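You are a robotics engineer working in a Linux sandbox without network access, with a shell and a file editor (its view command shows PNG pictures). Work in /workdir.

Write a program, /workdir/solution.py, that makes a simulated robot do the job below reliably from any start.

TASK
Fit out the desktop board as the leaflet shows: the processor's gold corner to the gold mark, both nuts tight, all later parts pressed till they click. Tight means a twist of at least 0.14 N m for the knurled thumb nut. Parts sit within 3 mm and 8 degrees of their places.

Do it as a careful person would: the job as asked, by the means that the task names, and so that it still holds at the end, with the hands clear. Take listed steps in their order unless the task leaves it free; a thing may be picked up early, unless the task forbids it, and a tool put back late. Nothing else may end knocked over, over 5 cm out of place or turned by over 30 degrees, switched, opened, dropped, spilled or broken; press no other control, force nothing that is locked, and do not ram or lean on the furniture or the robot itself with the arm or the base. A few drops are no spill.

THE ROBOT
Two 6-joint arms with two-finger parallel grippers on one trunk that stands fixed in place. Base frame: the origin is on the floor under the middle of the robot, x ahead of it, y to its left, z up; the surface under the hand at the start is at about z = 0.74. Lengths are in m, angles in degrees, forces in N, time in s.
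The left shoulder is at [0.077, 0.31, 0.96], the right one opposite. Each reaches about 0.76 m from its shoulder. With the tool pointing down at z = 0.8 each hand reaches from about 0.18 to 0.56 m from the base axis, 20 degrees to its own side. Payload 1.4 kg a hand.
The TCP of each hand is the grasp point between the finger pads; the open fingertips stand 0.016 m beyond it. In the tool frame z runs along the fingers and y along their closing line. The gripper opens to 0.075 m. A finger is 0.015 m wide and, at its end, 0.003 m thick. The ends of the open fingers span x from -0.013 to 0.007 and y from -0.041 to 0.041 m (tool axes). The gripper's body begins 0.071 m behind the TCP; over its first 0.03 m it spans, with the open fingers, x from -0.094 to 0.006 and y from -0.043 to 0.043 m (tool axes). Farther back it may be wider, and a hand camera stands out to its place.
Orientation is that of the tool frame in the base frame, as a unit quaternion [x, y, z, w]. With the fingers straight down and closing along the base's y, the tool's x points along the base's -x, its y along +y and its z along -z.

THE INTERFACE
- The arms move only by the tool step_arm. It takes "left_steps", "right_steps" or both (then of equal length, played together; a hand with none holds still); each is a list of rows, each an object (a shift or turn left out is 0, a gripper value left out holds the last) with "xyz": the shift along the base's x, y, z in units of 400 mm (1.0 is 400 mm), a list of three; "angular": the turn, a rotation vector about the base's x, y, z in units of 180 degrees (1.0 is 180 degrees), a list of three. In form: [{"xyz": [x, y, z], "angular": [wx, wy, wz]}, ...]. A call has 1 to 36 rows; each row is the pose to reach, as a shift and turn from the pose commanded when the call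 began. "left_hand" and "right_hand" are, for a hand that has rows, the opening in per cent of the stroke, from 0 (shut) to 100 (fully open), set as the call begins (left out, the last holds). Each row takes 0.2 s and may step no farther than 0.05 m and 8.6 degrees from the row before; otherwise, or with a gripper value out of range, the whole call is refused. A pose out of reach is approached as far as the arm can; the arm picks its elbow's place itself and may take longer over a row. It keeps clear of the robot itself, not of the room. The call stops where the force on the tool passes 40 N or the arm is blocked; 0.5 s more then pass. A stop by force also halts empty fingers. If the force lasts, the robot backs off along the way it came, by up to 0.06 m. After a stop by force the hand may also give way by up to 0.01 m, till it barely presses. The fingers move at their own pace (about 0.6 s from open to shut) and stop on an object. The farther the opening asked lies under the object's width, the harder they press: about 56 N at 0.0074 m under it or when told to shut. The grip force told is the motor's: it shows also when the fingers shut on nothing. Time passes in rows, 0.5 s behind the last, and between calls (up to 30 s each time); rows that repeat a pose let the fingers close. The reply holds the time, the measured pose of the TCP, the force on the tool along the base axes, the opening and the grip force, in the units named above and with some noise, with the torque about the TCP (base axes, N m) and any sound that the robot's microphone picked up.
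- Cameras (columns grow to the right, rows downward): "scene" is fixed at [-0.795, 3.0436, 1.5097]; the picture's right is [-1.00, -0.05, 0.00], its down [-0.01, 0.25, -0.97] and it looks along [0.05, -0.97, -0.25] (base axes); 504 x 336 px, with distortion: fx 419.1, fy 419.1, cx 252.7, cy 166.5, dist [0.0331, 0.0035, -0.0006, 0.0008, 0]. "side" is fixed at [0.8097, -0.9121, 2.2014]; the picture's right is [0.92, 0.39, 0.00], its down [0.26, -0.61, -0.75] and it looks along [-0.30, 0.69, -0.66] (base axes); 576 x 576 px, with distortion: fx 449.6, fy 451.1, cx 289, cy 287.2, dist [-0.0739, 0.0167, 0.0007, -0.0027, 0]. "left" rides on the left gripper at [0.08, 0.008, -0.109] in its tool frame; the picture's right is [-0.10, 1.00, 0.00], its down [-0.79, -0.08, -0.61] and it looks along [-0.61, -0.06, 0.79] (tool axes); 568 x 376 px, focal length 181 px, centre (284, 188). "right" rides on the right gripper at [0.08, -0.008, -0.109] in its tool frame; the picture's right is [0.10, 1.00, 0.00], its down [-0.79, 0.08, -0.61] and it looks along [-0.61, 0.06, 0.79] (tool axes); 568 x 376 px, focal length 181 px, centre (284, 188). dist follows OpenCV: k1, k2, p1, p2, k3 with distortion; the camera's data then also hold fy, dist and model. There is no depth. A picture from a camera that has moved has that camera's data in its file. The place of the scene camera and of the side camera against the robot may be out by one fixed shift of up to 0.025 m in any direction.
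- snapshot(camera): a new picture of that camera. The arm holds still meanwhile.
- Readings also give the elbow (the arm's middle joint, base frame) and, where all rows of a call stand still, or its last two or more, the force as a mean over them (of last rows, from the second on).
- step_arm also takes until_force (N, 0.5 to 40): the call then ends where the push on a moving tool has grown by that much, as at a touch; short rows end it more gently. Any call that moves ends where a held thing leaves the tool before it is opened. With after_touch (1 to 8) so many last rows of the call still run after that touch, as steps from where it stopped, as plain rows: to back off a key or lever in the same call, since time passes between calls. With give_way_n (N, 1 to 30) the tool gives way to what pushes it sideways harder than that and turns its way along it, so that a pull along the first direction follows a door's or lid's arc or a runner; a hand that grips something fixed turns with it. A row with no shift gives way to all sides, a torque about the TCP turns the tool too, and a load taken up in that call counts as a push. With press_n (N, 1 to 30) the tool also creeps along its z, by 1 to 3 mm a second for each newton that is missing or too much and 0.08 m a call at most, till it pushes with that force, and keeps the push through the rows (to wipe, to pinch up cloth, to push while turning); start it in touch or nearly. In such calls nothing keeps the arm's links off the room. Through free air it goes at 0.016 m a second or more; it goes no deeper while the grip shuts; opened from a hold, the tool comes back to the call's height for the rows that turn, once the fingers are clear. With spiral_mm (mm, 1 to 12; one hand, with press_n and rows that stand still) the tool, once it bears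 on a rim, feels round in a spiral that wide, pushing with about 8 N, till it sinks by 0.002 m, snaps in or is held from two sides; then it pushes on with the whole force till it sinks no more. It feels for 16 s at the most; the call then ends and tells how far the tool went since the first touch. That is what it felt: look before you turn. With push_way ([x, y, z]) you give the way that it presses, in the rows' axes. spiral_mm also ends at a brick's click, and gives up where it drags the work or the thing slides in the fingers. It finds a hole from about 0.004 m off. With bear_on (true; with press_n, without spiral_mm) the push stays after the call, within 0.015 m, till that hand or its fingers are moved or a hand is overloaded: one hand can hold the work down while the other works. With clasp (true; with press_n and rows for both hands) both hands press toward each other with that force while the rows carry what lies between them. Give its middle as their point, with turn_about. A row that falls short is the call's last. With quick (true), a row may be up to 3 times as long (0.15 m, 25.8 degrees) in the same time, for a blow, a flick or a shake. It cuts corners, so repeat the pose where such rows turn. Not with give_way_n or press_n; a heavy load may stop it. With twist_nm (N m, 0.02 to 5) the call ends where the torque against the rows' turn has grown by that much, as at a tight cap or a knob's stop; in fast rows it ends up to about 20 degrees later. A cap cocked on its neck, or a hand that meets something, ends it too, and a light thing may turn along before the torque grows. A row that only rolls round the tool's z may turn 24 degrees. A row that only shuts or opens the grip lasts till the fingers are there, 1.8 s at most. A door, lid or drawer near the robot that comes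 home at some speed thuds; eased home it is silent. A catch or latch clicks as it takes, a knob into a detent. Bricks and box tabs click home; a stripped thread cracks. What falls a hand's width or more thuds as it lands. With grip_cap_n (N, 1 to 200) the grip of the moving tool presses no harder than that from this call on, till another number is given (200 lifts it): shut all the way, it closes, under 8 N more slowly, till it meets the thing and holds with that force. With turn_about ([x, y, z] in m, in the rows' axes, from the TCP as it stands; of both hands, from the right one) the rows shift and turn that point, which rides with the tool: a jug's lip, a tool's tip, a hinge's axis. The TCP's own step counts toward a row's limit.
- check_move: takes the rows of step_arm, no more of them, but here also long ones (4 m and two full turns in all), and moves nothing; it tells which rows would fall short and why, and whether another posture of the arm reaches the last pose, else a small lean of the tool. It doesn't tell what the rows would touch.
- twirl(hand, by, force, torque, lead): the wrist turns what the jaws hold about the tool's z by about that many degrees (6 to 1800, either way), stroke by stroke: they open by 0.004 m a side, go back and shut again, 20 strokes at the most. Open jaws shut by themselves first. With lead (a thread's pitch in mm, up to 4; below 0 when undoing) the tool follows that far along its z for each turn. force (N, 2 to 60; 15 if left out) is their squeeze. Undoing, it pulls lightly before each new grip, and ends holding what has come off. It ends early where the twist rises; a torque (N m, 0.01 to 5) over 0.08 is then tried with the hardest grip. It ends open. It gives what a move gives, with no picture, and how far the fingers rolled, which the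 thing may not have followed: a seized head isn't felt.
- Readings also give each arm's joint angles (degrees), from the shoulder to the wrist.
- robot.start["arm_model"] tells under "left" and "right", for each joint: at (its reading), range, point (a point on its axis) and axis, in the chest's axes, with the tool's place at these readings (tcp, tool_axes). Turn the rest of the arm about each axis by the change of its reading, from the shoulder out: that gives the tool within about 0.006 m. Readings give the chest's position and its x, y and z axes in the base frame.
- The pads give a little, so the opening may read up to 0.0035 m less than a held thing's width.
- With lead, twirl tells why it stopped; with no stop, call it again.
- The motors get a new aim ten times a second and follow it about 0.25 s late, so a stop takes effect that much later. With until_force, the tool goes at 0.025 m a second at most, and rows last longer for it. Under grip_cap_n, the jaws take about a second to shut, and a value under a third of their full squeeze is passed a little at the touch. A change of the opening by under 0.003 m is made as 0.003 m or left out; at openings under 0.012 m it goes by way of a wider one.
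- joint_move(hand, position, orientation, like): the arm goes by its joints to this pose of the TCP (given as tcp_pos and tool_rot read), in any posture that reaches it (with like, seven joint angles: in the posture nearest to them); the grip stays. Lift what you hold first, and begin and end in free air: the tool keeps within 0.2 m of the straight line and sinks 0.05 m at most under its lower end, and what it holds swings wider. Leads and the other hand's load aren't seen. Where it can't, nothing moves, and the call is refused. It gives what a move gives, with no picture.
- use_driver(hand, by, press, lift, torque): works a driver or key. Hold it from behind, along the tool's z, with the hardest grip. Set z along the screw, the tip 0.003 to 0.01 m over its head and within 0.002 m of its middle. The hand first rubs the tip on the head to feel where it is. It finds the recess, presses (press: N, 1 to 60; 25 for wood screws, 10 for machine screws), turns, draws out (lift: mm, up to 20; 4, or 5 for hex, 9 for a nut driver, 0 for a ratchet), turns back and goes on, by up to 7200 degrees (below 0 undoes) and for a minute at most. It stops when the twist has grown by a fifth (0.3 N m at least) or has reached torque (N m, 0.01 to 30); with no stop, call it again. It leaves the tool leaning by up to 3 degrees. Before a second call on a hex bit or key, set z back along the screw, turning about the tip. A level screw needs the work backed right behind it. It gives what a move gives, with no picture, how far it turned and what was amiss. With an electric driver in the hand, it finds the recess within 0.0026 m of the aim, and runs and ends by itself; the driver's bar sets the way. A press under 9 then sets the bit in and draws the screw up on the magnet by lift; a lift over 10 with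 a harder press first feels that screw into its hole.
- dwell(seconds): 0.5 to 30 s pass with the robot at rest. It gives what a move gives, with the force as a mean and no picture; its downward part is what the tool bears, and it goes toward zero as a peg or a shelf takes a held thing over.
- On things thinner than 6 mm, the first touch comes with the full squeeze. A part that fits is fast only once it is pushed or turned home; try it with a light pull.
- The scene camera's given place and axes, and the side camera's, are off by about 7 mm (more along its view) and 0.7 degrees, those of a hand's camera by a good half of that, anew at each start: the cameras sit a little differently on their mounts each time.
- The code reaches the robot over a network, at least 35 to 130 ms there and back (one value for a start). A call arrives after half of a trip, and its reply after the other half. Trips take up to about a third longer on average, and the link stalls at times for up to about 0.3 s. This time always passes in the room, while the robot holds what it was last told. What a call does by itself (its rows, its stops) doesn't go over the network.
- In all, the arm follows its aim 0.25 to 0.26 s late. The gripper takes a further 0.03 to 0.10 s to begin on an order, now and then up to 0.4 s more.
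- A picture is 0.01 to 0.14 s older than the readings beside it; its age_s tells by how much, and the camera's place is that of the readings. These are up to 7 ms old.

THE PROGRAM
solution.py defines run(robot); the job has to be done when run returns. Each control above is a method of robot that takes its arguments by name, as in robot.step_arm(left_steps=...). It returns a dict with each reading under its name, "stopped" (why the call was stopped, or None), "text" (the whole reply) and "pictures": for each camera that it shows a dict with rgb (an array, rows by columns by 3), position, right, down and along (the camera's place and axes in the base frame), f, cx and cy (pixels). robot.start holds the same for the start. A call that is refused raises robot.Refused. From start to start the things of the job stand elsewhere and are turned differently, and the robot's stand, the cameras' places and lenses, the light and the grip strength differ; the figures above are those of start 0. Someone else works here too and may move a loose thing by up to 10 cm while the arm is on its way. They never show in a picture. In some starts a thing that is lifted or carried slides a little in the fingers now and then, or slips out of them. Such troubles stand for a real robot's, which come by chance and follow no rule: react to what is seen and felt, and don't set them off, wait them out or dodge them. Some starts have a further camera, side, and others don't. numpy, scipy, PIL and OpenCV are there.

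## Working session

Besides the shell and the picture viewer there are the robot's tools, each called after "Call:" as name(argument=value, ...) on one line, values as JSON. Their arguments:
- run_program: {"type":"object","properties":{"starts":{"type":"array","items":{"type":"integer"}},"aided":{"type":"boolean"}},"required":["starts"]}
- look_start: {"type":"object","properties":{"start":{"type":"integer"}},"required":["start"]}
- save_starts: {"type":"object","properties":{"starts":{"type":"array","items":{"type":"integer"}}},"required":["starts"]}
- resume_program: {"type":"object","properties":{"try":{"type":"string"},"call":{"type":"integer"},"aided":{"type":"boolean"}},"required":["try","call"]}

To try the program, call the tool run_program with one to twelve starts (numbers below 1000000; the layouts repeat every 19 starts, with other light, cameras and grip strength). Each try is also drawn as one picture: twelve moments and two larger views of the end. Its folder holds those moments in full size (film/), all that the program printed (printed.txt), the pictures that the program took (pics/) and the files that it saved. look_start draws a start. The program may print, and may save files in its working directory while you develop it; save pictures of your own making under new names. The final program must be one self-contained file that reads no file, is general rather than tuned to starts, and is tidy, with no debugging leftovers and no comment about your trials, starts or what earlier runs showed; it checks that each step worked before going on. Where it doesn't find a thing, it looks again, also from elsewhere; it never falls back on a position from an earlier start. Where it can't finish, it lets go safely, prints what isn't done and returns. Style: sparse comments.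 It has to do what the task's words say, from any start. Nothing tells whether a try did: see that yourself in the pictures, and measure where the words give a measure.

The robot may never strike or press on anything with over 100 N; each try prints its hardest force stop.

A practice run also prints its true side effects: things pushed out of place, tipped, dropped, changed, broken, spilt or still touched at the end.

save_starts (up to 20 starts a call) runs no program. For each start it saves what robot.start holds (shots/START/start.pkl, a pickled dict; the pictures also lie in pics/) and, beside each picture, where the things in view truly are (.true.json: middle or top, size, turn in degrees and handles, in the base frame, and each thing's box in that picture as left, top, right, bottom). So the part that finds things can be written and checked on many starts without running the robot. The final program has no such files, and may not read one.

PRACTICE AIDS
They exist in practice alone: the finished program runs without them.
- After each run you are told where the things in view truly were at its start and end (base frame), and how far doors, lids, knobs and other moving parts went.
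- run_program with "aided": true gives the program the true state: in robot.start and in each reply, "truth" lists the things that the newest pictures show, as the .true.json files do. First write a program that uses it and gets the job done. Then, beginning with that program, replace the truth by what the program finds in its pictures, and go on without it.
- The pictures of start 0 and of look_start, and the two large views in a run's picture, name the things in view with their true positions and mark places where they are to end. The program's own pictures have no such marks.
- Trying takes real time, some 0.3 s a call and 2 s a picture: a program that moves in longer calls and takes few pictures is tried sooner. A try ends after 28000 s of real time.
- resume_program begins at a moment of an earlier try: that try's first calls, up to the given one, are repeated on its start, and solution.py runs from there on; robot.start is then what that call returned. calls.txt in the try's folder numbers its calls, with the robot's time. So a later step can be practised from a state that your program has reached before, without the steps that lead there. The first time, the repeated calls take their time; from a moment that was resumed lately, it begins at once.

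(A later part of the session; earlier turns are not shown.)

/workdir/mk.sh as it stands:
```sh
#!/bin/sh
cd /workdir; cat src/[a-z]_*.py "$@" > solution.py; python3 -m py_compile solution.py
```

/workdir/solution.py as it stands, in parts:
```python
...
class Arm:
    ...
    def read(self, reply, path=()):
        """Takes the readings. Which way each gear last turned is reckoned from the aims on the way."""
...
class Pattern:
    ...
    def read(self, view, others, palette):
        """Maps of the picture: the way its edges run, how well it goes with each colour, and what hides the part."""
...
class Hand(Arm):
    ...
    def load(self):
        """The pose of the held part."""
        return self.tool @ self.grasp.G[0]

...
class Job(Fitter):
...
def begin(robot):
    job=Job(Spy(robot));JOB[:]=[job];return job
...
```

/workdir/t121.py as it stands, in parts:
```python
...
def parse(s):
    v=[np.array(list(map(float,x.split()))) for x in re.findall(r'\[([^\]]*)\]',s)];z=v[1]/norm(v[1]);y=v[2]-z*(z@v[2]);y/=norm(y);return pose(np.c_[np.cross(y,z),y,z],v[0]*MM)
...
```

```bash
cd /workdir; for d in runs/049_*; do echo -n "$d L$(( ${d##*start} % 19 )): "; grep -a -h "Not done\|fitted out\|RESULT\|undone" $d/printed.txt $d/notes.txt | tail -1 | cut -c1-150; grep -a -h "STUCK\|!!" $d/notes.txt | cut -c1-100 | head -3; done; cat x9.py; sed -n 78,131p src/z_dev.py
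```

```text
runs/049_start133 L0: 1288 3371s RESULT proc:32 sock:28 cool:33 thum:105 THUM:334 fan:27 squa:105 long:41 long:34 cloc:50 stic:44 driv:30 memo:33 memo:29 secu:59 buzz:115 s
371 1149s STUCK the thumb nut could not be picked up
535 1670s STUCK there is no way to get the thumb nut to its place
601 1852s !! heard: snap
runs/049_start134 L1: 1276 3331s RESULT PROC:266 sock:38 cool:32 thum:135 thum:119 thum:27 fan:39 squa:38 long:91 long:59 cloc:73 stic:244 driv:32 memo:36
56 154s !! stopped in row 6 (right hand): the held thing left the tool
190 576s STUCK the processor was not found
313 956s STUCK the processor was not found
runs/049_start136 L3: 1214 2832s RESULT proc:28 sock:37 cool:30 thum:115 thum:109 thum:15 fan:36 squa:52 long:47 long:40 cloc:39 stic:38 driv:38 memo:35 memo:68 secu:33 buz
379 1113s !! stopped in row 17 (right hand): the torque grew by the amount asked
384 1124s !! stopped in row 9 (right hand): the torque grew by the amount asked
394 1146s !! stopped in row 3 (left hand): the torque grew by the amount asked
runs/049_start138 L5: 1231 2897s RESULT proc:24 sock:28 cool:33 thum:126 thum:104 thum:15 fan:30 squa:34 long:45 long:42 cloc:98 stic:45 driv:65 memo:25 memo:31 secu:149 bu
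353 1082s !! stopped in row 5 (right hand): the torque grew by the amount asked
358 1091s !! stopped in row 7 (right hand): the torque grew by the amount asked
368 1114s !! stopped in row 4 (left hand): the torque grew by the amount asked
runs/049_start141 L8: 1097 2620s RESULT proc:28 sock:40 cool:33 thum:126 thum:108 thum:15 fan:37 squa:37 long:55 long:41 cloc:44 stic:43 driv:44 memo:34 memo:30 secu:72 buz
371 1086s !! stopped in row 15 (right hand): the torque grew by the amount asked
376 1096s !! stopped in row 6 (right hand): the torque grew by the amount asked
386 1120s !! stopped in row 7 (left hand): the torque grew by the amount asked
runs/049_start142 L9: 1207 2858s RESULT proc:21 sock:35 cool:27 thum:104 thum:106 thum:15 fan:67 squa:28 long:66 long:45 cloc:30 stic:43 driv:40 memo:29 memo:86 secu:64 buz
334 1009s !! stopped in row 10 (right hand): the torque grew by the amount asked
339 1020s !! stopped in row 8 (right hand): the torque grew by the amount asked
349 1042s !! stopped in row 4 (left hand): the torque grew by the amount asked
runs/049_start145 L12: 1233 3103s RESULT proc:40 sock:29 cool:36 thum:108 thum:111 thum:15 fan:36 squa:34 long:50 long:51 cloc:52 stic:45 driv:43 memo:36 memo:30 secu:84 BUZ
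352 1101s !! stopped in row 13 (right hand): the torque grew by the amount asked
357 1116s !! stopped in row 19 (right hand): the torque grew by the amount asked
362 1127s !! stopped in row 7 (right hand): the torque grew by the amount asked
runs/049_start146 L13: 1464 3481s RESULT proc:29 sock:43 cool:39 thum:129 thum:109 thum:15 fan:46 squa:231 long:49 long:40 cloc:157 stic:46 driv:51 memo:24 MEMO:258 SECU:150
383 1115s !! stopped in row 21 (right hand): the torque grew by the amount asked
388 1130s !! stopped in row 16 (right hand): the torque grew by the amount asked
393 1144s !! stopped in row 15 (right hand): the torque grew by the amount asked
runs/049_start147 L14: 1354 3416s RESULT proc:21 sock:28 cool:30 thum:86 thum:115 thum:15 fan:31 squa:124 long:73 long:69 cloc:33 stic:43 driv:34 memo:37 memo:29 secu:68 buz
233 656s !! right hand out of reach, approached as far as the arm can: row 1 (row 1: the arm can't t
298 898s !! stopped in row 13 (right hand): the torque grew by the amount asked
306 919s !! stopped in row 4 (right hand): the torque grew by the amount asked
runs/049_start149 L16: 1405 3490s RESULT proc:25 sock:33 cool:35 thum:103 thum:113 thum:15 fan:33 squa:62 long:43 long:75 cloc:44 stic:48 driv:75 memo:29 memo:32 secu:46 BUZ
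346 1082s !! stopped in row 17 (right hand): the torque grew by the amount asked
351 1095s !! stopped in row 13 (right hand): the torque grew by the amount asked
361 1118s !! stopped in row 4 (left hand): the torque grew by the amount asked
runs/049_start150 L17: 1359 3579s RESULT proc:26 sock:28 cool:31 thum:89 thum:115 thum:15 fan:36 squa:59 long:84 LONG:280 cloc:129 stic:49 driv:74 memo:25 memo:37 secu:68 bu
318 942s !! stopped in row 8 (right hand): the torque grew by the amount asked
323 954s !! stopped in row 15 (right hand): the torque grew by the amount asked
328 965s !! stopped in row 7 (right hand): the torque grew by the amount asked
runs/049_start151 L18: 1450 3598s RESULT proc:25 sock:46 cool:46 thum:127 thum:106 thum:15 fan:50 squa:46 long:51 LONG:280 CLOC:280 stic:47 driv:39 memo:30 MEMO:215
388 1138s !! stopped in row 7 (right hand): the torque grew by the amount asked
393 1149s !! stopped in row 14 (right hand): the torque grew by the amount asked
403 1171s !! stopped in row 3 (left hand): the torque grew by the amount asked
def run(robot):
    job=begin(robot)
    guard(job,lambda:(job.survey(),save(job,'after_survey'),whole(job,budget=280,minutes=108)))
    return out
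def resume(robot,path):
    KINDS=leaflet();job=undump(path);spy=Spy(robot,job.hands['left'].robot);JOB[:]=[job]
    for h in job.hands.values(): h.robot=spy
    for k in job.kinds:
        new=[n for st in KINDS for n in st if n.name==k.name][0];k.__dict__.update(new.__dict__)
    for p in job.scene.parts: p.model=p.kind.model;p.__dict__.setdefault('presses',0);p.__dict__.setdefault('layings',0);p.drags=[d for d in p.__dict__.get('drags',[]) if isinstance(d,tuple)];p.__dict__.setdefault('fetches',0);p.__dict__.setdefault('misses',0);p.__dict__.setdefault('spent',0);p.__dict__.setdefault('pressed',[])
    job.scene.floor=Terrain([(BOARD,job.scene.board)]+job.scene.pads)
    for h in job.hands.values(): h.__dict__.setdefault('adrift',False);h.__dict__.setdefault('unsure',0);h.__dict__.setdefault('board',None)
    return job
def begin(robot):
    job=Job(Spy(robot));JOB[:]=[job];return job
def shot(view,name): cv2.imwrite(name+'.png',view.pixels[::-1,::-1,::-1])

def guard(job,f):
    import traceback
    try: f()
    except Exception as e: note('EXC',traceback.format_exc()[-500:] if not isinstance(e,Stuck) else repr(e));print('EXC',repr(e)[:200],NOW)
    save(job)
def nth(job,name,k):
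    kind=[q for q in job.kinds if q.name==name][0];return [p for p in job.scene.parts if p.kind is kind][k]

def whole(job,names=None,skip=(),budget=210,minutes=85):
    res=[]
    for step in job.steps:
        parts=[p for p in job.scene.parts if p.kind in step]
        for part in parts+parts[:1]*bool(step[0].stop):
            kind=part.kind;k=[p for p in parts if p.kind is kind].index(part)
            if names and not any(kind.name.startswith(n) for n in names) and part.state!='seated':
                job.scene.walls.append((kind.model,job.scene.board@part.seat));continue
            if part.fast or kind.name in skip or time.time()>BEGAN+minutes*60: continue
            note('=====',kind.name,k);t=NOW[0];LIMIT[:]=[t+budget+(160 if kind.stop else 0),BEGAN+minutes*60+240]
            try: job.fit_part(part)
            except (Exception,Budget) as e: note('EXC',traceback.format_exc()[-600:] if not isinstance(e,(Stuck,Budget)) else repr(e))
            LIMIT.clear();ok=part.fast or job.waits(part);res.append('%s:%d'%(kind.name[:4] if ok else kind.name[:4].upper(),NOW[0]-t))
            if not ok:
                note('FAILED' if time.time()<BEGAN+minutes*60+240 else 'TIME',kind.name)
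                if time.time()>BEGAN+minutes*60: break
                for h in job.hands.values():
                    if h.part is not None:
                        try: h.glide(shifted(h.tool,.02*Z));job.lay_down(h)
                        except Exception as e:
                            note('DROPPED',repr(e))
                            if h.part is not None: h.part.lose(None);h.part=None
                            h.grip(.075)
                if kind.name=='cooler': skip=skip+('thumb nut','fan')
                if kind.name=='thumb nut': skip=skip+('thumb nut',)
            save(job,'after_'+kind.name.replace(' ','_')+str(k or ''),False)
        if time.time()<BEGAN+minutes*60:
            LIMIT[:]=[NOW[0]+300,BEGAN+minutes*60+240]
            try: job.mend()
            except (Exception,Budget) as e: note('EXC mend',traceback.format_exc()[-600:])
            LIMIT.clear()
    note('RESULT',' '.join(res));print(' '.join(res));save(job)
```

```bash
cd /workdir && ./mk.sh x9.py && cat t175.py | head -20; cat > chk.py <<'EOF'
import pickle,glob,ast,collections,sys
src=open('solution.py').read();t=ast.parse(src)
names=[n.name for n in t.body if isinstance(n,(ast.FunctionDef,ast.ClassDef))]+[x.id for n in t.body if isinstance(n,ast.Assign) for tg in n.targets for x in ast.walk(tg) if isinstance(x,ast.Name) and isinstance(x.ctx,ast.Store)]
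print('clashes',[k for k,c in collections.Counter(names).items() if c>1])
import solution
class R:
    start=pickle.load(open(sorted(glob.glob('shots/*/start.pkl'))[0],'rb'));Refused=Exception
print(solution.begin(R()) if hasattr(solution,'begin') else solution.Job(R()))
EOF
(ulimit -v 3000000; timeout 200 python3 -u chk.py); python3 -m pyflakes solution.py 2>/dev/null | head; cp -r src dev/src_runB
```

```text
exec(open('tools/dev.py').read())
S,L,R=logs('051_start163',170,185)
for r in R:
    if 170<=r[-1]<=185: print(r[-1],r[0],'goal',r[1]/DEG,'q',r[2]/DEG,'aim',r[4]/DEG, told_pose('left',r[4])[:3,3])
for n,name,kw,r in L:
    if 172<=n<=184 and name!='snapshot': print(n,read_angles(r,'left')/DEG,r['left_joint angles'],r['stopped'],extra(r))
clashes ['run']
<solution.Job object at 0x7f1e59ed0980>
```

Call:
run_program(starts=[171,172,173,175,177,178,181,182,184,187,188,189], aided=true)

```text
start 171: the program ran to its end; ended at 4366 s after 1605 calls; force stops 1, the hardest at 40 N; side effects: none; picture: runs/052_start171/film.png
truly, at the start (base frame, m): desktop processor middle [0.407, -0.19, 0.756], turned -89.0 degrees; socket frame middle [0.417, -0.317, 0.757], turned -89.0 degrees; finned cooler middle [0.392, -0.056, 0.757], turned -97.0 degrees; knurled thumb nut middle [0.735, -0.017, 0.752], turned -45.0 degrees; knurled thumb nut middle [0.62, -0.183, 0.752], turned -167.0 degrees; cooler fan middle [0.595, -0.271, 0.747], turned 56.0 degrees; red memory stick middle [0.435, 0.401, 0.763], turned -91.0 degrees; red memory stick middle [0.435, 0.355, 0.763], turned -91.0 degrees; stick drive middle [0.488, -0.204, 0.755], turned -89.0 degrees; drive heat sink middle [0.493, -0.314, 0.758], turned -89.0 degrees; long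 heat sink middle [0.702, -0.185, 0.747], turned 73.0 degrees; long heat sink middle [0.376, 0.062, 0.747], turned 50.0 degrees; square heat sink middle [0.712, 0.308, 0.747], turned 173.0 degrees; twin fan video card middle [0.647, 0.318, 0.781], turned -91.0 degrees; fast network card middle [0.44, 0.233, 0.75], turned -141.0 degrees; wireless module middle [0.422, 0.147, 0.747], turned 1.0 degrees
truly, at the end (base frame, m): desktop processor middle [0.514, 0.01, 0.76], turned -90.0 degrees; socket frame middle [0.514, 0.01, 0.758], turned -90.0 degrees; finned cooler middle [0.514, 0.011, 0.781], turned -90.0 degrees; knurled thumb nut middle [0.748, -0.107, 0.749], turned 178.0 degrees; knurled thumb nut middle [0.514, 0.068, 0.784], turned -82.0 degrees; cooler fan middle [0.514, 0.011, 0.802], turned 90.0 degrees; red memory stick middle [0.52, 0.131, 0.773], turned -90.0 degrees; red memory stick middle [0.52, 0.111, 0.773], turned -90.0 degrees; stick drive middle [0.576, 0.005, 0.758], turned -90.0 degrees; drive heat sink middle [0.576, 0.005, 0.766], turned -90.0 degrees; long heat sink middle [0.453, -0.023, 0.768], turned 90.0 degrees; long heat sink middle [0.453, 0.043, 0.768], turned -90.0 degrees; square heat sink middle [0.624, 0.063, 0.763], turned -180.0 degrees; clock cell middle [0.58, 0.075, 0.765], turned -90.0 degrees; twin fan video card middle [0.662, -0.019, 0.791], turned -90.0 degrees; fast network card middle [0.609, -0.058, 0.783], turned -89.0 degrees
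Trouble with the video card: the video card does not go into its place
proc:28 sock:29 cool:80 thum:104 THUM:440 fan:34 squa:76 long:46 long:60 cloc:43 stic:50 driv:58 memo:30 memo:36 secu:67 buzz:61 star:55 wire:47 netw:64 vide:152

start 172: the program ran to its end; ended at 3222 s after 1365 calls; force stops 0; side effects: none; picture: runs/052_start172/film.png
truly, at the start (base frame, m): desktop processor middle [0.404, -0.282, 0.756], turned -93.0 degrees; socket frame middle [0.404, -0.409, 0.757], turned -93.0 degrees; finned cooler middle [0.572, -0.335, 0.757], turned -87.0 degrees; knurled thumb nut middle [0.698, -0.263, 0.752], turned -160.0 degrees; knurled thumb nut middle [0.363, -0.155, 0.752], turned -63.0 degrees; cooler fan middle [0.742, -0.361, 0.747], turned 123.0 degrees; red memory stick middle [0.428, 0.293, 0.763], turned -93.0 degrees; red memory stick middle [0.425, 0.248, 0.763], turned -93.0 degrees; stick drive middle [0.483, -0.302, 0.755], turned -93.0 degrees; drive heat sink middle [0.48, -0.412, 0.758], turned -93.0 degrees; long heat sink middle [0.585, -0.241, 0.747], turned 30.0 degrees; long heat sink middle [0.362, -0.002, 0.747], turned -30.0 degrees; square heat sink middle [0.573, 0.325, 0.75], turned 84.0 degrees; clock cell middle [0.572, 0.123, 0.755], turned -93.0 degrees; twin fan video card middle [0.635, 0.201, 0.781], turned -93.0 degrees; fast network card middle [0.443, 0.335, 0.747], turned -175.0 degrees
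truly, at the end (base frame, m): desktop processor middle [0.514, -0.09, 0.76], turned -90.0 degrees; socket frame middle [0.514, -0.09, 0.758], turned -90.0 degrees; finned cooler middle [0.513, -0.09, 0.781], turned -90.0 degrees; knurled thumb nut middle [0.514, -0.148, 0.784], turned 112.0 degrees; knurled thumb nut middle [0.514, -0.032, 0.784], turned -32.0 degrees; cooler fan middle [0.513, -0.09, 0.801], turned -90.0 degrees; red memory stick middle [0.52, 0.031, 0.773], turned -90.0 degrees; red memory stick middle [0.52, 0.011, 0.773], turned -90.0 degrees; stick drive middle [0.576, -0.095, 0.758], turned -90.0 degrees; drive heat sink middle [0.576, -0.095, 0.766], turned 90.0 degrees; long heat sink middle [0.453, -0.123, 0.768], turned 90.0 degrees; long heat sink middle [0.453, -0.057, 0.768], turned 90.0 degrees; square heat sink middle [0.624, -0.037, 0.763], turned -90.0 degrees; clock cell middle [0.58, -0.025, 0.765], turned -88.0 degrees; twin fan video card middle [0.662, -0.119, 0.791], turned -90.0 degrees; fast network card middle [0.609, -0.158, 0.783], turned -90.0 degrees
Trouble with the security module: the security module cannot be made out in the fingers
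proc:34 sock:29 cool:31 thum:126 thum:113 thum:15 fan:39 squa:73 long:58 long:42 cloc:35 stic:43 driv:47 memo:21 memo:29 secu:189 buzz:70 star:164 wire:38 netw:54 vide:68

start 173: the program ran to its end; ended at 3383 s after 1474 calls; force stops 2, the hardest at 45 N; side effects: none; picture: runs/052_start173/film.png
truly, at the start (base frame, m): desktop processor middle [0.405, -0.244, 0.756], turned -87.0 degrees; socket frame middle [0.419, -0.37, 0.757], turned -87.0 degrees; finned cooler middle [0.639, -0.194, 0.757], turned 88.0 degrees; knurled thumb nut middle [0.603, -0.347, 0.752], turned 35.0 degrees; cooler fan middle [0.778, -0.393, 0.747], turned -141.0 degrees; red memory stick middle [0.397, 0.346, 0.763], turned -89.0 degrees; red memory stick middle [0.398, 0.3, 0.763], turned -89.0 degrees; stick drive middle [0.486, -0.256, 0.755], turned -87.0 degrees; drive heat sink middle [0.495, -0.365, 0.758], turned -87.0 degrees; long heat sink middle [0.637, -0.406, 0.747], turned 20.0 degrees; long heat sink middle [0.282, 0.268, 0.747], turned 92.0 degrees; square heat sink middle [0.609, 0.147, 0.75], turned -164.0 degrees; twin fan video card middle [0.611, 0.271, 0.781], turned -89.0 degrees; fast network card middle [0.47, 0.263, 0.753], turned -13.0 degrees; wireless module middle [0.321, 0.066, 0.744], turned -88.0 degrees; security module middle [0.317, 0.131, 0.744], turned 108.0 degrees
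truly, at the end (base frame, m): desktop processor middle [0.464, -0.04, 0.76], turned -90.0 degrees; socket frame middle [0.464, -0.04, 0.758], turned -90.0 degrees; finned cooler middle [0.464, -0.039, 0.781], turned 90.0 degrees; knurled thumb nut middle [0.464, 0.018, 0.784], turned 133.0 degrees; cooler fan middle [0.464, -0.039, 0.802], turned -90.0 degrees; red memory stick middle [0.47, 0.081, 0.773], turned -90.0 degrees; red memory stick middle [0.47, 0.061, 0.773], turned -90.0 degrees; stick drive middle [0.526, -0.045, 0.758], turned -90.0 degrees; drive heat sink middle [0.526, -0.045, 0.766], turned -90.0 degrees; long heat sink middle [0.403, -0.007, 0.768], turned 90.0 degrees; long heat sink middle [0.403, -0.073, 0.768], turned -90.0 degrees; square heat sink middle [0.574, 0.013, 0.763], turned -180.0 degrees; clock cell middle [0.53, 0.025, 0.765], turned -90.0 degrees; twin fan video card middle [0.612, -0.069, 0.791], turned -90.0 degrees; fast network card middle [0.559, -0.108, 0.783], turned -90.0 degrees; wireless module middle [0.57, -0.039, 0.772], turned -90.0 degrees
proc:25 sock:32 cool:63 thum:104 thum:103 thum:15 fan:45 squa:55 long:42 long:226 cloc:30 stic:46 driv:33 memo:122 memo:29 secu:103 buzz:51 star:73 wire:45 netw:58 vide:122

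start 175: the program ran to its end; ended at 3221 s after 1364 calls; force stops 0; side effects: none; picture: runs/052_start175/film.png
truly, at the start (base frame, m): desktop processor middle [0.328, -0.268, 0.756], turned -91.0 degrees; socket frame middle [0.334, -0.395, 0.757], turned -91.0 degrees; finned cooler middle [0.517, -0.298, 0.757], turned -89.0 degrees; knurled thumb nut middle [0.361, -0.086, 0.752], turned 55.0 degrees; knurled thumb nut middle [0.429, -0.184, 0.752], turned -23.0 degrees; cooler fan middle [0.607, -0.365, 0.747], turned 58.0 degrees; red memory stick middle [0.388, 0.341, 0.763], turned -90.0 degrees; red memory stick middle [0.388, 0.295, 0.763], turned -90.0 degrees; stick drive middle [0.408, -0.284, 0.755], turned -91.0 degrees; drive heat sink middle [0.41, -0.394, 0.758], turned -91.0 degrees; long heat sink middle [0.634, -0.234, 0.747], turned 174.0 degrees; long heat sink middle [0.29, 0.264, 0.75], turned -82.0 degrees; square heat sink middle [0.497, 0.352, 0.752], turned -13.0 degrees; twin fan video card middle [0.601, 0.261, 0.781], turned -90.0 degrees; fast network card middle [0.321, 0.142, 0.745], turned -165.0 degrees; wireless module middle [0.339, 0.033, 0.744], turned 135.0 degrees
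truly, at the end (base frame, m): desktop processor middle [0.464, -0.04, 0.76], turned -90.0 degrees; socket frame middle [0.464, -0.04, 0.758], turned -90.0 degrees; finned cooler middle [0.464, -0.04, 0.781], turned -90.0 degrees; knurled thumb nut middle [0.464, 0.018, 0.784], turned 87.0 degrees; knurled thumb nut middle [0.464, -0.098, 0.784], turned -127.0 degrees; cooler fan middle [0.464, -0.04, 0.801], turned 180.0 degrees; red memory stick middle [0.47, 0.081, 0.773], turned -90.0 degrees; red memory stick middle [0.47, 0.061, 0.773], turned -90.0 degrees; stick drive middle [0.526, -0.045, 0.758], turned -90.0 degrees; drive heat sink middle [0.526, -0.045, 0.766], turned -90.0 degrees; long heat sink middle [0.403, -0.007, 0.768], turned -90.0 degrees; long heat sink middle [0.359, -0.163, 0.752], turned 90.0 degrees; square heat sink middle [0.574, 0.013, 0.763], turned 0.0 degrees; clock cell middle [0.53, 0.025, 0.765], turned -90.0 degrees; twin fan video card middle [0.612, -0.069, 0.791], turned -90.0 degrees; fast network card middle [0.559, -0.108, 0.783], turned -90.0 degrees
proc:40 sock:30 cool:29 thum:106 thum:105 thum:15 fan:39 squa:29 long:42 LONG:280 cloc:38 stic:45 driv:34 memo:29 memo:36 secu:62 buzz:58 star:68 wire:38 netw:126 vide:61

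start 177: the program ran to its end; ended at 3293 s after 1294 calls; force stops 1, the hardest at 40 N; side effects: none; picture: runs/052_start177/film.png
truly, at the start (base frame, m): desktop processor middle [0.345, -0.293, 0.756], turned -90.0 degrees; socket frame middle [0.352, -0.42, 0.757], turned -90.0 degrees; finned cooler middle [0.325, -0.126, 0.757], turned 84.0 degrees; knurled thumb nut middle [0.575, -0.282, 0.752], turned 156.0 degrees; knurled thumb nut middle [0.651, -0.232, 0.752], turned -140.0 degrees; cooler fan middle [0.518, -0.364, 0.747], turned 105.0 degrees; red memory stick middle [0.388, 0.291, 0.763], turned -90.0 degrees; red memory stick middle [0.388, 0.245, 0.763], turned -90.0 degrees; stick drive middle [0.425, -0.309, 0.755], turned -90.0 degrees; drive heat sink middle [0.428, -0.419, 0.758], turned -90.0 degrees; long heat sink middle [0.641, -0.305, 0.747], turned -134.0 degrees; long heat sink middle [0.289, 0.153, 0.75], turned 24.0 degrees; square heat sink middle [0.661, 0.24, 0.747], turned 16.0 degrees; clock cell middle [0.542, 0.129, 0.755], turned -90.0 degrees; twin fan video card middle [0.601, 0.211, 0.781], turned -90.0 degrees; fast network card middle [0.417, 0.15, 0.75], turned 174.0 degrees
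truly, at the end (base frame, m): desktop processor middle [0.464, -0.09, 0.76], turned -90.0 degrees; socket frame middle [0.464, -0.09, 0.758], turned -90.0 degrees; finned cooler middle [0.463, -0.09, 0.781], turned 90.0 degrees; knurled thumb nut middle [0.464, -0.032, 0.784], turned -177.0 degrees; knurled thumb nut middle [0.464, -0.148, 0.784], turned 39.0 degrees; cooler fan middle [0.463, -0.09, 0.802], turned 90.0 degrees; red memory stick middle [0.47, 0.031, 0.773], turned -90.0 degrees; red memory stick middle [0.47, 0.011, 0.773], turned -90.0 degrees; stick drive middle [0.526, -0.095, 0.758], turned -90.0 degrees; drive heat sink middle [0.526, -0.095, 0.766], turned -90.0 degrees; long heat sink middle [0.403, -0.057, 0.768], turned -90.0 degrees; long heat sink middle [0.403, -0.123, 0.768], turned -89.0 degrees; square heat sink middle [0.574, -0.037, 0.763], turned 90.0 degrees; clock cell middle [0.53, -0.025, 0.765], turned -90.0 degrees; twin fan video card middle [0.675, -0.217, 0.748], turned -91.0 degrees; fast network card middle [0.559, -0.158, 0.783], turned -90.0 degrees
Trouble with the long heat sink: the long heat sink does not go into its place
Trouble with the video card: the video card lies out of reach
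Trouble with the video card: the video card lies out of reach
proc:21 sock:28 cool:29 thum:106 thum:113 thum:15 fan:30 squa:61 long:46 long:184 cloc:47 stic:42 driv:41 memo:28 memo:32 secu:43 buzz:51 star:49 wire:34 netw:49 VIDE:196

start 178: the program ran to its end; ended at 3176 s after 1356 calls; force stops 0; side effects: none; picture: runs/052_start178/film.png
truly, at the start (base frame, m): desktop processor middle [0.346, -0.358, 0.756], turned -92.0 degrees; socket frame middle [0.349, -0.485, 0.757], turned -92.0 degrees; finned cooler middle [0.516, -0.372, 0.757], turned -85.0 degrees; knurled thumb nut middle [0.292, -0.268, 0.752], turned 49.0 degrees; knurled thumb nut middle [0.558, -0.483, 0.752], turned -72.0 degrees; cooler fan middle [0.721, -0.412, 0.747], turned 39.0 degrees; red memory stick middle [0.383, 0.248, 0.763], turned -88.0 degrees; red memory stick middle [0.385, 0.202, 0.763], turned -88.0 degrees; stick drive middle [0.426, -0.377, 0.755], turned -92.0 degrees; drive heat sink middle [0.424, -0.487, 0.758], turned -92.0 degrees; long heat sink middle [0.591, -0.363, 0.747], turned 108.0 degrees; long heat sink middle [0.33, -0.019, 0.747], turned 40.0 degrees; square heat sink middle [0.518, 0.276, 0.752], turned 29.0 degrees; clock cell middle [0.543, 0.091, 0.755], turned -88.0 degrees; twin fan video card middle [0.598, 0.175, 0.781], turned -88.0 degrees; fast network card middle [0.448, 0.165, 0.75], turned 8.0 degrees
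truly, at the end (base frame, m): desktop processor middle [0.464, -0.14, 0.76], turned -90.0 degrees; socket frame middle [0.464, -0.14, 0.758], turned -90.0 degrees; finned cooler middle [0.464, -0.139, 0.781], turned -90.0 degrees; knurled thumb nut middle [0.464, -0.082, 0.784], turned -32.0 degrees; knurled thumb nut middle [0.464, -0.198, 0.784], turned 103.0 degrees; cooler fan middle [0.464, -0.139, 0.802], turned -180.0 degrees; red memory stick middle [0.47, -0.019, 0.773], turned -90.0 degrees; red memory stick middle [0.47, -0.039, 0.773], turned -90.0 degrees; stick drive middle [0.526, -0.145, 0.758], turned -90.0 degrees; drive heat sink middle [0.526, -0.145, 0.766], turned -90.0 degrees; long heat sink middle [0.403, -0.173, 0.768], turned 90.0 degrees; long heat sink middle [0.403, -0.107, 0.768], turned -90.0 degrees; square heat sink middle [0.574, -0.087, 0.763], turned 90.0 degrees; clock cell middle [0.53, -0.075, 0.765], turned -90.0 degrees; twin fan video card middle [0.613, -0.168, 0.791], turned -90.0 degrees; fast network card middle [0.559, -0.207, 0.783], turned -90.0 degrees
proc:38 sock:39 cool:30 thum:172 thum:132 thum:15 fan:65 squa:50 long:44 long:62 cloc:42 stic:38 driv:31 memo:34 memo:32 secu:48 buzz:89 star:52 wire:59 netw:90 vide:148

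start 181: the program ran to its end; ended at 4123 s after 1630 calls; force stops 0; side effects: none; picture: runs/052_start181/film.png
truly, at the start (base frame, m): desktop processor middle [0.326, -0.299, 0.756], turned -85.0 degrees; socket frame middle [0.343, -0.425, 0.757], turned -85.0 degrees; finned cooler middle [0.52, -0.364, 0.757], turned -90.0 degrees; knurled thumb nut middle [0.298, -0.117, 0.752], turned 42.0 degrees; knurled thumb nut middle [0.786, -0.314, 0.752], turned -78.0 degrees; cooler fan middle [0.619, -0.386, 0.747], turned 134.0 degrees; red memory stick middle [0.388, 0.291, 0.763], turned -90.0 degrees; red memory stick middle [0.388, 0.245, 0.763], turned -90.0 degrees; stick drive middle [0.407, -0.308, 0.755], turned -85.0 degrees; drive heat sink middle [0.419, -0.418, 0.758], turned -85.0 degrees; long heat sink middle [0.561, -0.483, 0.747], turned 77.0 degrees; long heat sink middle [0.349, -0.073, 0.747], turned -71.0 degrees; square heat sink middle [0.686, 0.27, 0.747], turned 61.0 degrees; twin fan video card middle [0.601, 0.211, 0.781], turned -90.0 degrees; fast network card middle [0.625, 0.092, 0.745], turned -152.0 degrees; wireless module middle [0.317, -0.005, 0.744], turned 101.0 degrees
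truly, at the end (base frame, m): desktop processor middle [0.464, -0.09, 0.76], turned -90.0 degrees; socket frame middle [0.464, -0.09, 0.758], turned -90.0 degrees; finned cooler middle [0.463, -0.09, 0.781], turned 90.0 degrees; knurled thumb nut middle [0.464, -0.032, 0.784], turned 90.0 degrees; knurled thumb nut middle [0.464, -0.148, 0.784], turned 20.0 degrees; cooler fan middle [0.463, -0.089, 0.802], turned -90.0 degrees; red memory stick middle [0.47, 0.031, 0.773], turned -90.0 degrees; red memory stick middle [0.47, 0.011, 0.773], turned -90.0 degrees; stick drive middle [0.526, -0.095, 0.758], turned -90.0 degrees; drive heat sink middle [0.526, -0.095, 0.766], turned -90.0 degrees; long heat sink middle [0.403, -0.123, 0.768], turned 90.0 degrees; long heat sink middle [0.354, -0.214, 0.752], turned -90.0 degrees; square heat sink middle [0.574, -0.037, 0.763], turned 0.0 degrees; clock cell middle [0.53, -0.026, 0.765], turned -89.0 degrees; twin fan video card middle [0.612, -0.119, 0.791], turned -90.0 degrees; fast network card middle [0.559, -0.158, 0.783], turned -89.0 degrees
Trouble with the long heat sink: the long heat sink could not be picked up
proc:33 sock:27 cool:31 thum:104 thum:273 thum:15 fan:31 squa:55 LONG:280 long:44 cloc:46 stic:40 driv:48 memo:41 memo:40 secu:97 buzz:117 star:55 wire:43 netw:53 vide:83

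start 182: the program ran to its end; ended at 4614 s after 1962 calls; force stops 2, the hardest at 40 N; side effects: none; picture: runs/052_start182/film.png
truly, at the start (base frame, m): desktop processor middle [0.445, -0.26, 0.756], turned -95.0 degrees; socket frame middle [0.442, -0.387, 0.757], turned -95.0 degrees; finned cooler middle [0.63, -0.323, 0.757], turned -79.0 degrees; knurled thumb nut middle [0.705, -0.344, 0.752], turned 133.0 degrees; knurled thumb nut middle [0.421, 0.001, 0.752], turned -137.0 degrees; cooler fan middle [0.787, -0.341, 0.747], turned 80.0 degrees; red memory stick middle [0.488, 0.341, 0.763], turned -90.0 degrees; red memory stick middle [0.488, 0.295, 0.763], turned -90.0 degrees; stick drive middle [0.524, -0.282, 0.755], turned -95.0 degrees; drive heat sink middle [0.518, -0.392, 0.758], turned -95.0 degrees; long heat sink middle [0.618, -0.446, 0.747], turned -163.0 degrees; long heat sink middle [0.381, 0.265, 0.747], turned -114.0 degrees; square heat sink middle [0.428, 0.09, 0.747], turned -81.0 degrees; twin fan video card middle [0.7, 0.262, 0.781], turned -90.0 degrees; fast network card middle [0.532, 0.15, 0.748], turned 141.0 degrees; wireless module middle [0.602, 0.126, 0.749], turned 77.0 degrees
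truly, at the end (base frame, m): desktop processor middle [0.389, -0.107, 0.743], turned 121.0 degrees; socket frame middle [0.564, -0.04, 0.758], turned -90.0 degrees; finned cooler middle [0.565, -0.039, 0.78], turned -90.0 degrees; knurled thumb nut middle [0.564, -0.098, 0.783], turned -50.0 degrees; knurled thumb nut middle [0.564, 0.018, 0.783], turned -175.0 degrees; cooler fan middle [0.565, -0.039, 0.801], turned 90.0 degrees; red memory stick middle [0.57, 0.081, 0.773], turned -90.0 degrees; red memory stick middle [0.57, 0.061, 0.773], turned -90.0 degrees; stick drive middle [0.384, 0.124, 0.742], turned -24.0 degrees; drive heat sink middle [0.626, -0.045, 0.766], turned 90.0 degrees; long heat sink middle [0.503, -0.007, 0.768], turned 90.0 degrees; long heat sink middle [0.503, -0.073, 0.768], turned 90.0 degrees; square heat sink middle [0.674, 0.013, 0.763], turned -90.0 degrees; twin fan video card middle [0.713, -0.068, 0.791], turned -90.0 degrees; fast network card middle [0.659, -0.107, 0.783], turned -90.0 degrees; wireless module middle [0.67, -0.039, 0.772], turned -89.0 degrees
Trouble with the clock cell: the clock cell could not be picked up
Trouble with the clock cell: the clock cell lies out of reach
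Trouble with the clock cell: the clock cell lies out of reach
Trouble with the stick drive: there is no way to get the stick drive to its place
Trouble with the stick drive: the stick drive could not be picked up
Trouble with the stick drive: the stick drive lies out of reach
Trouble with the start button: there is no way to get the start button to its place
PROC:280 sock:48 cool:35 thum:127 thum:148 thum:27 fan:39 squa:35 long:50 long:123 CLOC:145 STIC:164 driv:56 memo:66 memo:37 secu:152 buzz:52 star:140 wire:60 netw:58 vide:65

start 184: the program ran to its end; ended at 4281 s after 1770 calls; force stops 0; side effects: none; picture: runs/052_start184/film.png
truly, at the start (base frame, m): desktop processor middle [0.371, -0.316, 0.756], turned -89.0 degrees; socket frame middle [0.38, -0.443, 0.757], turned -89.0 degrees; finned cooler middle [0.559, -0.34, 0.757], turned -68.0 degrees; knurled thumb nut middle [0.4, -0.154, 0.752], turned -123.0 degrees; knurled thumb nut middle [0.693, -0.289, 0.752], turned 83.0 degrees; cooler fan middle [0.718, -0.366, 0.747], turned 2.0 degrees; red memory stick middle [0.438, 0.291, 0.763], turned -90.0 degrees; red memory stick middle [0.438, 0.245, 0.763], turned -90.0 degrees; stick drive middle [0.451, -0.331, 0.755], turned -89.0 degrees; drive heat sink middle [0.456, -0.441, 0.758], turned -89.0 degrees; long heat sink middle [0.666, -0.479, 0.747], turned 81.0 degrees; long heat sink middle [0.602, 0.085, 0.747], turned 4.0 degrees; square heat sink middle [0.561, 0.327, 0.751], turned 11.0 degrees; twin fan video card middle [0.651, 0.211, 0.781], turned -90.0 degrees; fast network card middle [0.437, 0.082, 0.747], turned 178.0 degrees; wireless module middle [0.533, 0.069, 0.747], turned -134.0 degrees
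truly, at the end (base frame, m): desktop processor middle [0.514, -0.09, 0.76], turned -90.0 degrees; socket frame middle [0.514, -0.09, 0.758], turned -90.0 degrees; finned cooler middle [0.513, -0.09, 0.781], turned 90.0 degrees; knurled thumb nut middle [0.514, -0.032, 0.784], turned -134.0 degrees; knurled thumb nut middle [0.514, -0.148, 0.784], turned 59.0 degrees; cooler fan middle [0.513, -0.09, 0.801], turned 90.0 degrees; red memory stick middle [0.52, 0.031, 0.773], turned -90.0 degrees; red memory stick middle [0.52, 0.011, 0.773], turned -90.0 degrees; stick drive middle [0.576, -0.095, 0.758], turned -90.0 degrees; drive heat sink middle [0.576, -0.095, 0.766], turned -90.0 degrees; long heat sink middle [0.453, -0.057, 0.768], turned 90.0 degrees; long heat sink middle [0.453, -0.123, 0.768], turned -91.0 degrees; square heat sink middle [0.624, -0.037, 0.763], turned -90.0 degrees; clock cell middle [0.58, -0.025, 0.765], turned -90.0 degrees; twin fan video card middle [0.401, 0.011, 0.748], turned -93.0 degrees; fast network card middle [0.609, -0.157, 0.783], turned -91.0 degrees
Trouble with the wireless module: the wireless module does not go into its place
proc:31 sock:31 cool:48 thum:85 thum:116 thum:15 fan:34 squa:60 long:75 long:131 cloc:72 stic:43 driv:30 memo:51 memo:47 secu:171 buzz:66 star:51 wire:217 netw:56 VIDE:280

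start 187: the program ran to its end; ended at 4581 s after 2071 calls; force stops 6, the hardest at 40 N; side effects: none; picture: runs/052_start187/film.png
truly, at the start (base frame, m): desktop processor middle [0.366, -0.218, 0.756], turned -89.0 degrees; socket frame middle [0.374, -0.345, 0.757], turned -89.0 degrees; finned cooler middle [0.638, -0.205, 0.757], turned -114.0 degrees; knurled thumb nut middle [0.461, -0.12, 0.752], turned 130.0 degrees; knurled thumb nut middle [0.705, -0.079, 0.752], turned -44.0 degrees; cooler fan middle [0.723, -0.344, 0.747], turned -117.0 degrees; red memory stick middle [0.419, 0.378, 0.763], turned -86.0 degrees; red memory stick middle [0.422, 0.332, 0.763], turned -86.0 degrees; stick drive middle [0.446, -0.233, 0.755], turned -89.0 degrees; drive heat sink middle [0.45, -0.343, 0.758], turned -89.0 degrees; long heat sink middle [0.534, -0.304, 0.747], turned 1.0 degrees; long heat sink middle [0.406, 0.274, 0.752], turned 87.0 degrees; square heat sink middle [0.575, 0.389, 0.752], turned 36.0 degrees; twin fan video card middle [0.636, 0.312, 0.781], turned -86.0 degrees; fast network card middle [0.364, 0.163, 0.747], turned 96.0 degrees; wireless module middle [0.441, 0.227, 0.751], turned -19.0 degrees
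truly, at the end (base frame, m): desktop processor middle [0.514, 0.01, 0.76], turned -90.0 degrees; socket frame middle [0.514, 0.01, 0.758], turned -90.0 degrees; finned cooler middle [0.515, 0.01, 0.781], turned -90.0 degrees; knurled thumb nut middle [0.514, 0.068, 0.784], turned -161.0 degrees; knurled thumb nut middle [0.514, -0.048, 0.784], turned 36.0 degrees; cooler fan middle [0.515, 0.01, 0.802], turned -90.0 degrees; red memory stick middle [0.52, 0.131, 0.773], turned -90.0 degrees; red memory stick middle [0.52, 0.111, 0.773], turned -90.0 degrees; stick drive middle [0.514, 0.217, 0.747], turned -153.0 degrees; drive heat sink middle [0.508, -0.165, 0.745], turned -90.0 degrees; long heat sink middle [0.453, 0.043, 0.768], turned 90.0 degrees; long heat sink middle [0.453, -0.023, 0.768], turned 90.0 degrees; square heat sink middle [0.624, 0.063, 0.763], turned 0.0 degrees; clock cell middle [0.58, 0.075, 0.765], turned -89.0 degrees; twin fan video card middle [0.663, -0.019, 0.791], turned -90.0 degrees; fast network card middle [0.609, -0.058, 0.783], turned -90.0 degrees
Trouble with the start button: the start button could not be picked up
proc:29 sock:29 cool:28 thum:99 thum:141 thum:15 fan:24 squa:29 long:115 long:65 cloc:39 STIC:280 DRIV:280 memo:56 memo:34 secu:51 buzz:233 STAR:280 wire:44 netw:55 vide:85

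start 188: the program ran to its end; ended at 4381 s after 1765 calls; force stops 1, the hardest at 40 N; side effects: none; picture: runs/052_start188/film.png
truly, at the start (base frame, m): desktop processor middle [0.402, -0.369, 0.756], turned -91.0 degrees; socket frame middle [0.407, -0.496, 0.757], turned -91.0 degrees; finned cooler middle [0.572, -0.387, 0.757], turned -87.0 degrees; knurled thumb nut middle [0.397, -0.05, 0.752], turned -81.0 degrees; knurled thumb nut middle [0.569, -0.288, 0.752], turned 13.0 degrees; cooler fan middle [0.733, -0.415, 0.747], turned 78.0 degrees; red memory stick middle [0.438, 0.232, 0.763], turned -87.0 degrees; red memory stick middle [0.44, 0.186, 0.763], turned -87.0 degrees; stick drive middle [0.481, -0.386, 0.755], turned -91.0 degrees; drive heat sink middle [0.483, -0.496, 0.758], turned -91.0 degrees; long heat sink middle [0.675, -0.529, 0.747], turned -91.0 degrees; long heat sink middle [0.702, -0.055, 0.749], turned -89.0 degrees; square heat sink middle [0.557, 0.041, 0.752], turned 90.0 degrees; clock cell middle [0.599, 0.077, 0.755], turned -87.0 degrees; twin fan video card middle [0.654, 0.161, 0.781], turned -87.0 degrees; fast network card middle [0.598, 0.171, 0.75], turned -92.0 degrees
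truly, at the end (base frame, m): desktop processor middle [0.514, -0.14, 0.76], turned -90.0 degrees; socket frame middle [0.514, -0.14, 0.758], turned -90.0 degrees; finned cooler middle [0.513, -0.14, 0.781], turned -90.0 degrees; cooler fan middle [0.513, -0.139, 0.801], turned -180.0 degrees; red memory stick middle [0.52, -0.019, 0.773], turned -90.0 degrees; red memory stick middle [0.52, -0.039, 0.773], turned -90.0 degrees; stick drive middle [0.383, -0.114, 0.742], turned -60.0 degrees; drive heat sink middle [0.576, -0.145, 0.766], turned -90.0 degrees; long heat sink middle [0.453, -0.107, 0.768], turned 90.0 degrees; long heat sink middle [0.453, -0.173, 0.768], turned 90.0 degrees; square heat sink middle [0.624, -0.087, 0.763], turned 91.0 degrees; clock cell middle [0.58, -0.075, 0.765], turned 90.0 degrees; twin fan video card middle [0.663, -0.168, 0.791], turned -90.0 degrees; fast network card middle [0.609, -0.207, 0.783], turned -90.0 degrees; wireless module middle [0.62, -0.139, 0.772], turned -90.0 degrees; security module middle [0.666, -0.059, 0.768], turned -90.0 degrees
Trouble with the clock cell: there is no way to get the clock cell to its place
Trouble with the stick drive: the stick drive does not go into its place
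Trouble with the stick drive: the stick drive could not be picked up
proc:32 sock:38 cool:28 thum:121 thum:107 thum:15 fan:28 squa:46 long:79 long:100 cloc:195 STIC:280 driv:29 memo:31 memo:38 secu:59 buzz:100 star:109 wire:51 netw:57 vide:145

start 189: the program ran to its end; ended at 5030 s after 2132 calls; force stops 0; side effects: none; picture: runs/052_start189/film.png
truly, at the start (base frame, m): desktop processor middle [0.382, -0.316, 0.756], turned -89.0 degrees; socket frame middle [0.391, -0.443, 0.757], turned -89.0 degrees; finned cooler middle [0.765, -0.46, 0.757], turned 68.0 degrees; knurled thumb nut middle [0.547, -0.292, 0.752], turned 28.0 degrees; knurled thumb nut middle [0.651, -0.27, 0.752], turned -3.0 degrees; cooler fan middle [0.646, -0.466, 0.747], turned -157.0 degrees; red memory stick middle [0.438, 0.291, 0.763], turned -90.0 degrees; red memory stick middle [0.438, 0.245, 0.763], turned -90.0 degrees; stick drive middle [0.462, -0.33, 0.755], turned -89.0 degrees; drive heat sink middle [0.467, -0.44, 0.758], turned -89.0 degrees; long heat sink middle [0.623, -0.381, 0.747], turned 164.0 degrees; long heat sink middle [0.753, 0.216, 0.747], turned 128.0 degrees; square heat sink middle [0.537, 0.283, 0.752], turned 177.0 degrees; twin fan video card middle [0.651, 0.211, 0.781], turned -90.0 degrees; fast network card middle [0.373, -0.089, 0.745], turned -113.0 degrees; wireless module middle [0.545, 0.105, 0.75], turned -30.0 degrees
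truly, at the end (base frame, m): desktop processor middle [0.514, -0.09, 0.76], turned -90.0 degrees; socket frame middle [0.514, -0.09, 0.758], turned -90.0 degrees; finned cooler middle [0.514, -0.089, 0.781], turned 90.0 degrees; knurled thumb nut middle [0.514, -0.032, 0.784], turned -25.0 degrees; knurled thumb nut middle [0.514, -0.148, 0.784], turned -132.0 degrees; cooler fan middle [0.514, -0.089, 0.801], turned -90.0 degrees; red memory stick middle [0.52, 0.031, 0.773], turned -90.0 degrees; red memory stick middle [0.52, 0.011, 0.773], turned -90.0 degrees; stick drive middle [0.576, -0.095, 0.758], turned -90.0 degrees; drive heat sink middle [0.576, -0.095, 0.766], turned 90.0 degrees; long heat sink middle [0.453, -0.123, 0.768], turned -90.0 degrees; long heat sink middle [0.385, -0.187, 0.752], turned -150.0 degrees; square heat sink middle [0.624, -0.037, 0.763], turned 180.0 degrees; twin fan video card middle [0.663, -0.119, 0.791], turned -90.0 degrees; fast network card middle [0.609, -0.158, 0.783], turned -90.0 degrees; wireless module middle [0.62, -0.089, 0.772], turned -91.0 degrees
Trouble with the clock cell: the clock cell could not be picked up
Trouble with the security module: the security module could not be picked up
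proc:28 sock:35 cool:48 thum:132 thum:103 thum:15 fan:36 squa:78 LONG:280 long:89 CLOC:280 stic:41 driv:37 memo:28 memo:39 SECU:280 buzz:73 STAR:280 wire:43 netw:56 vide:71
```

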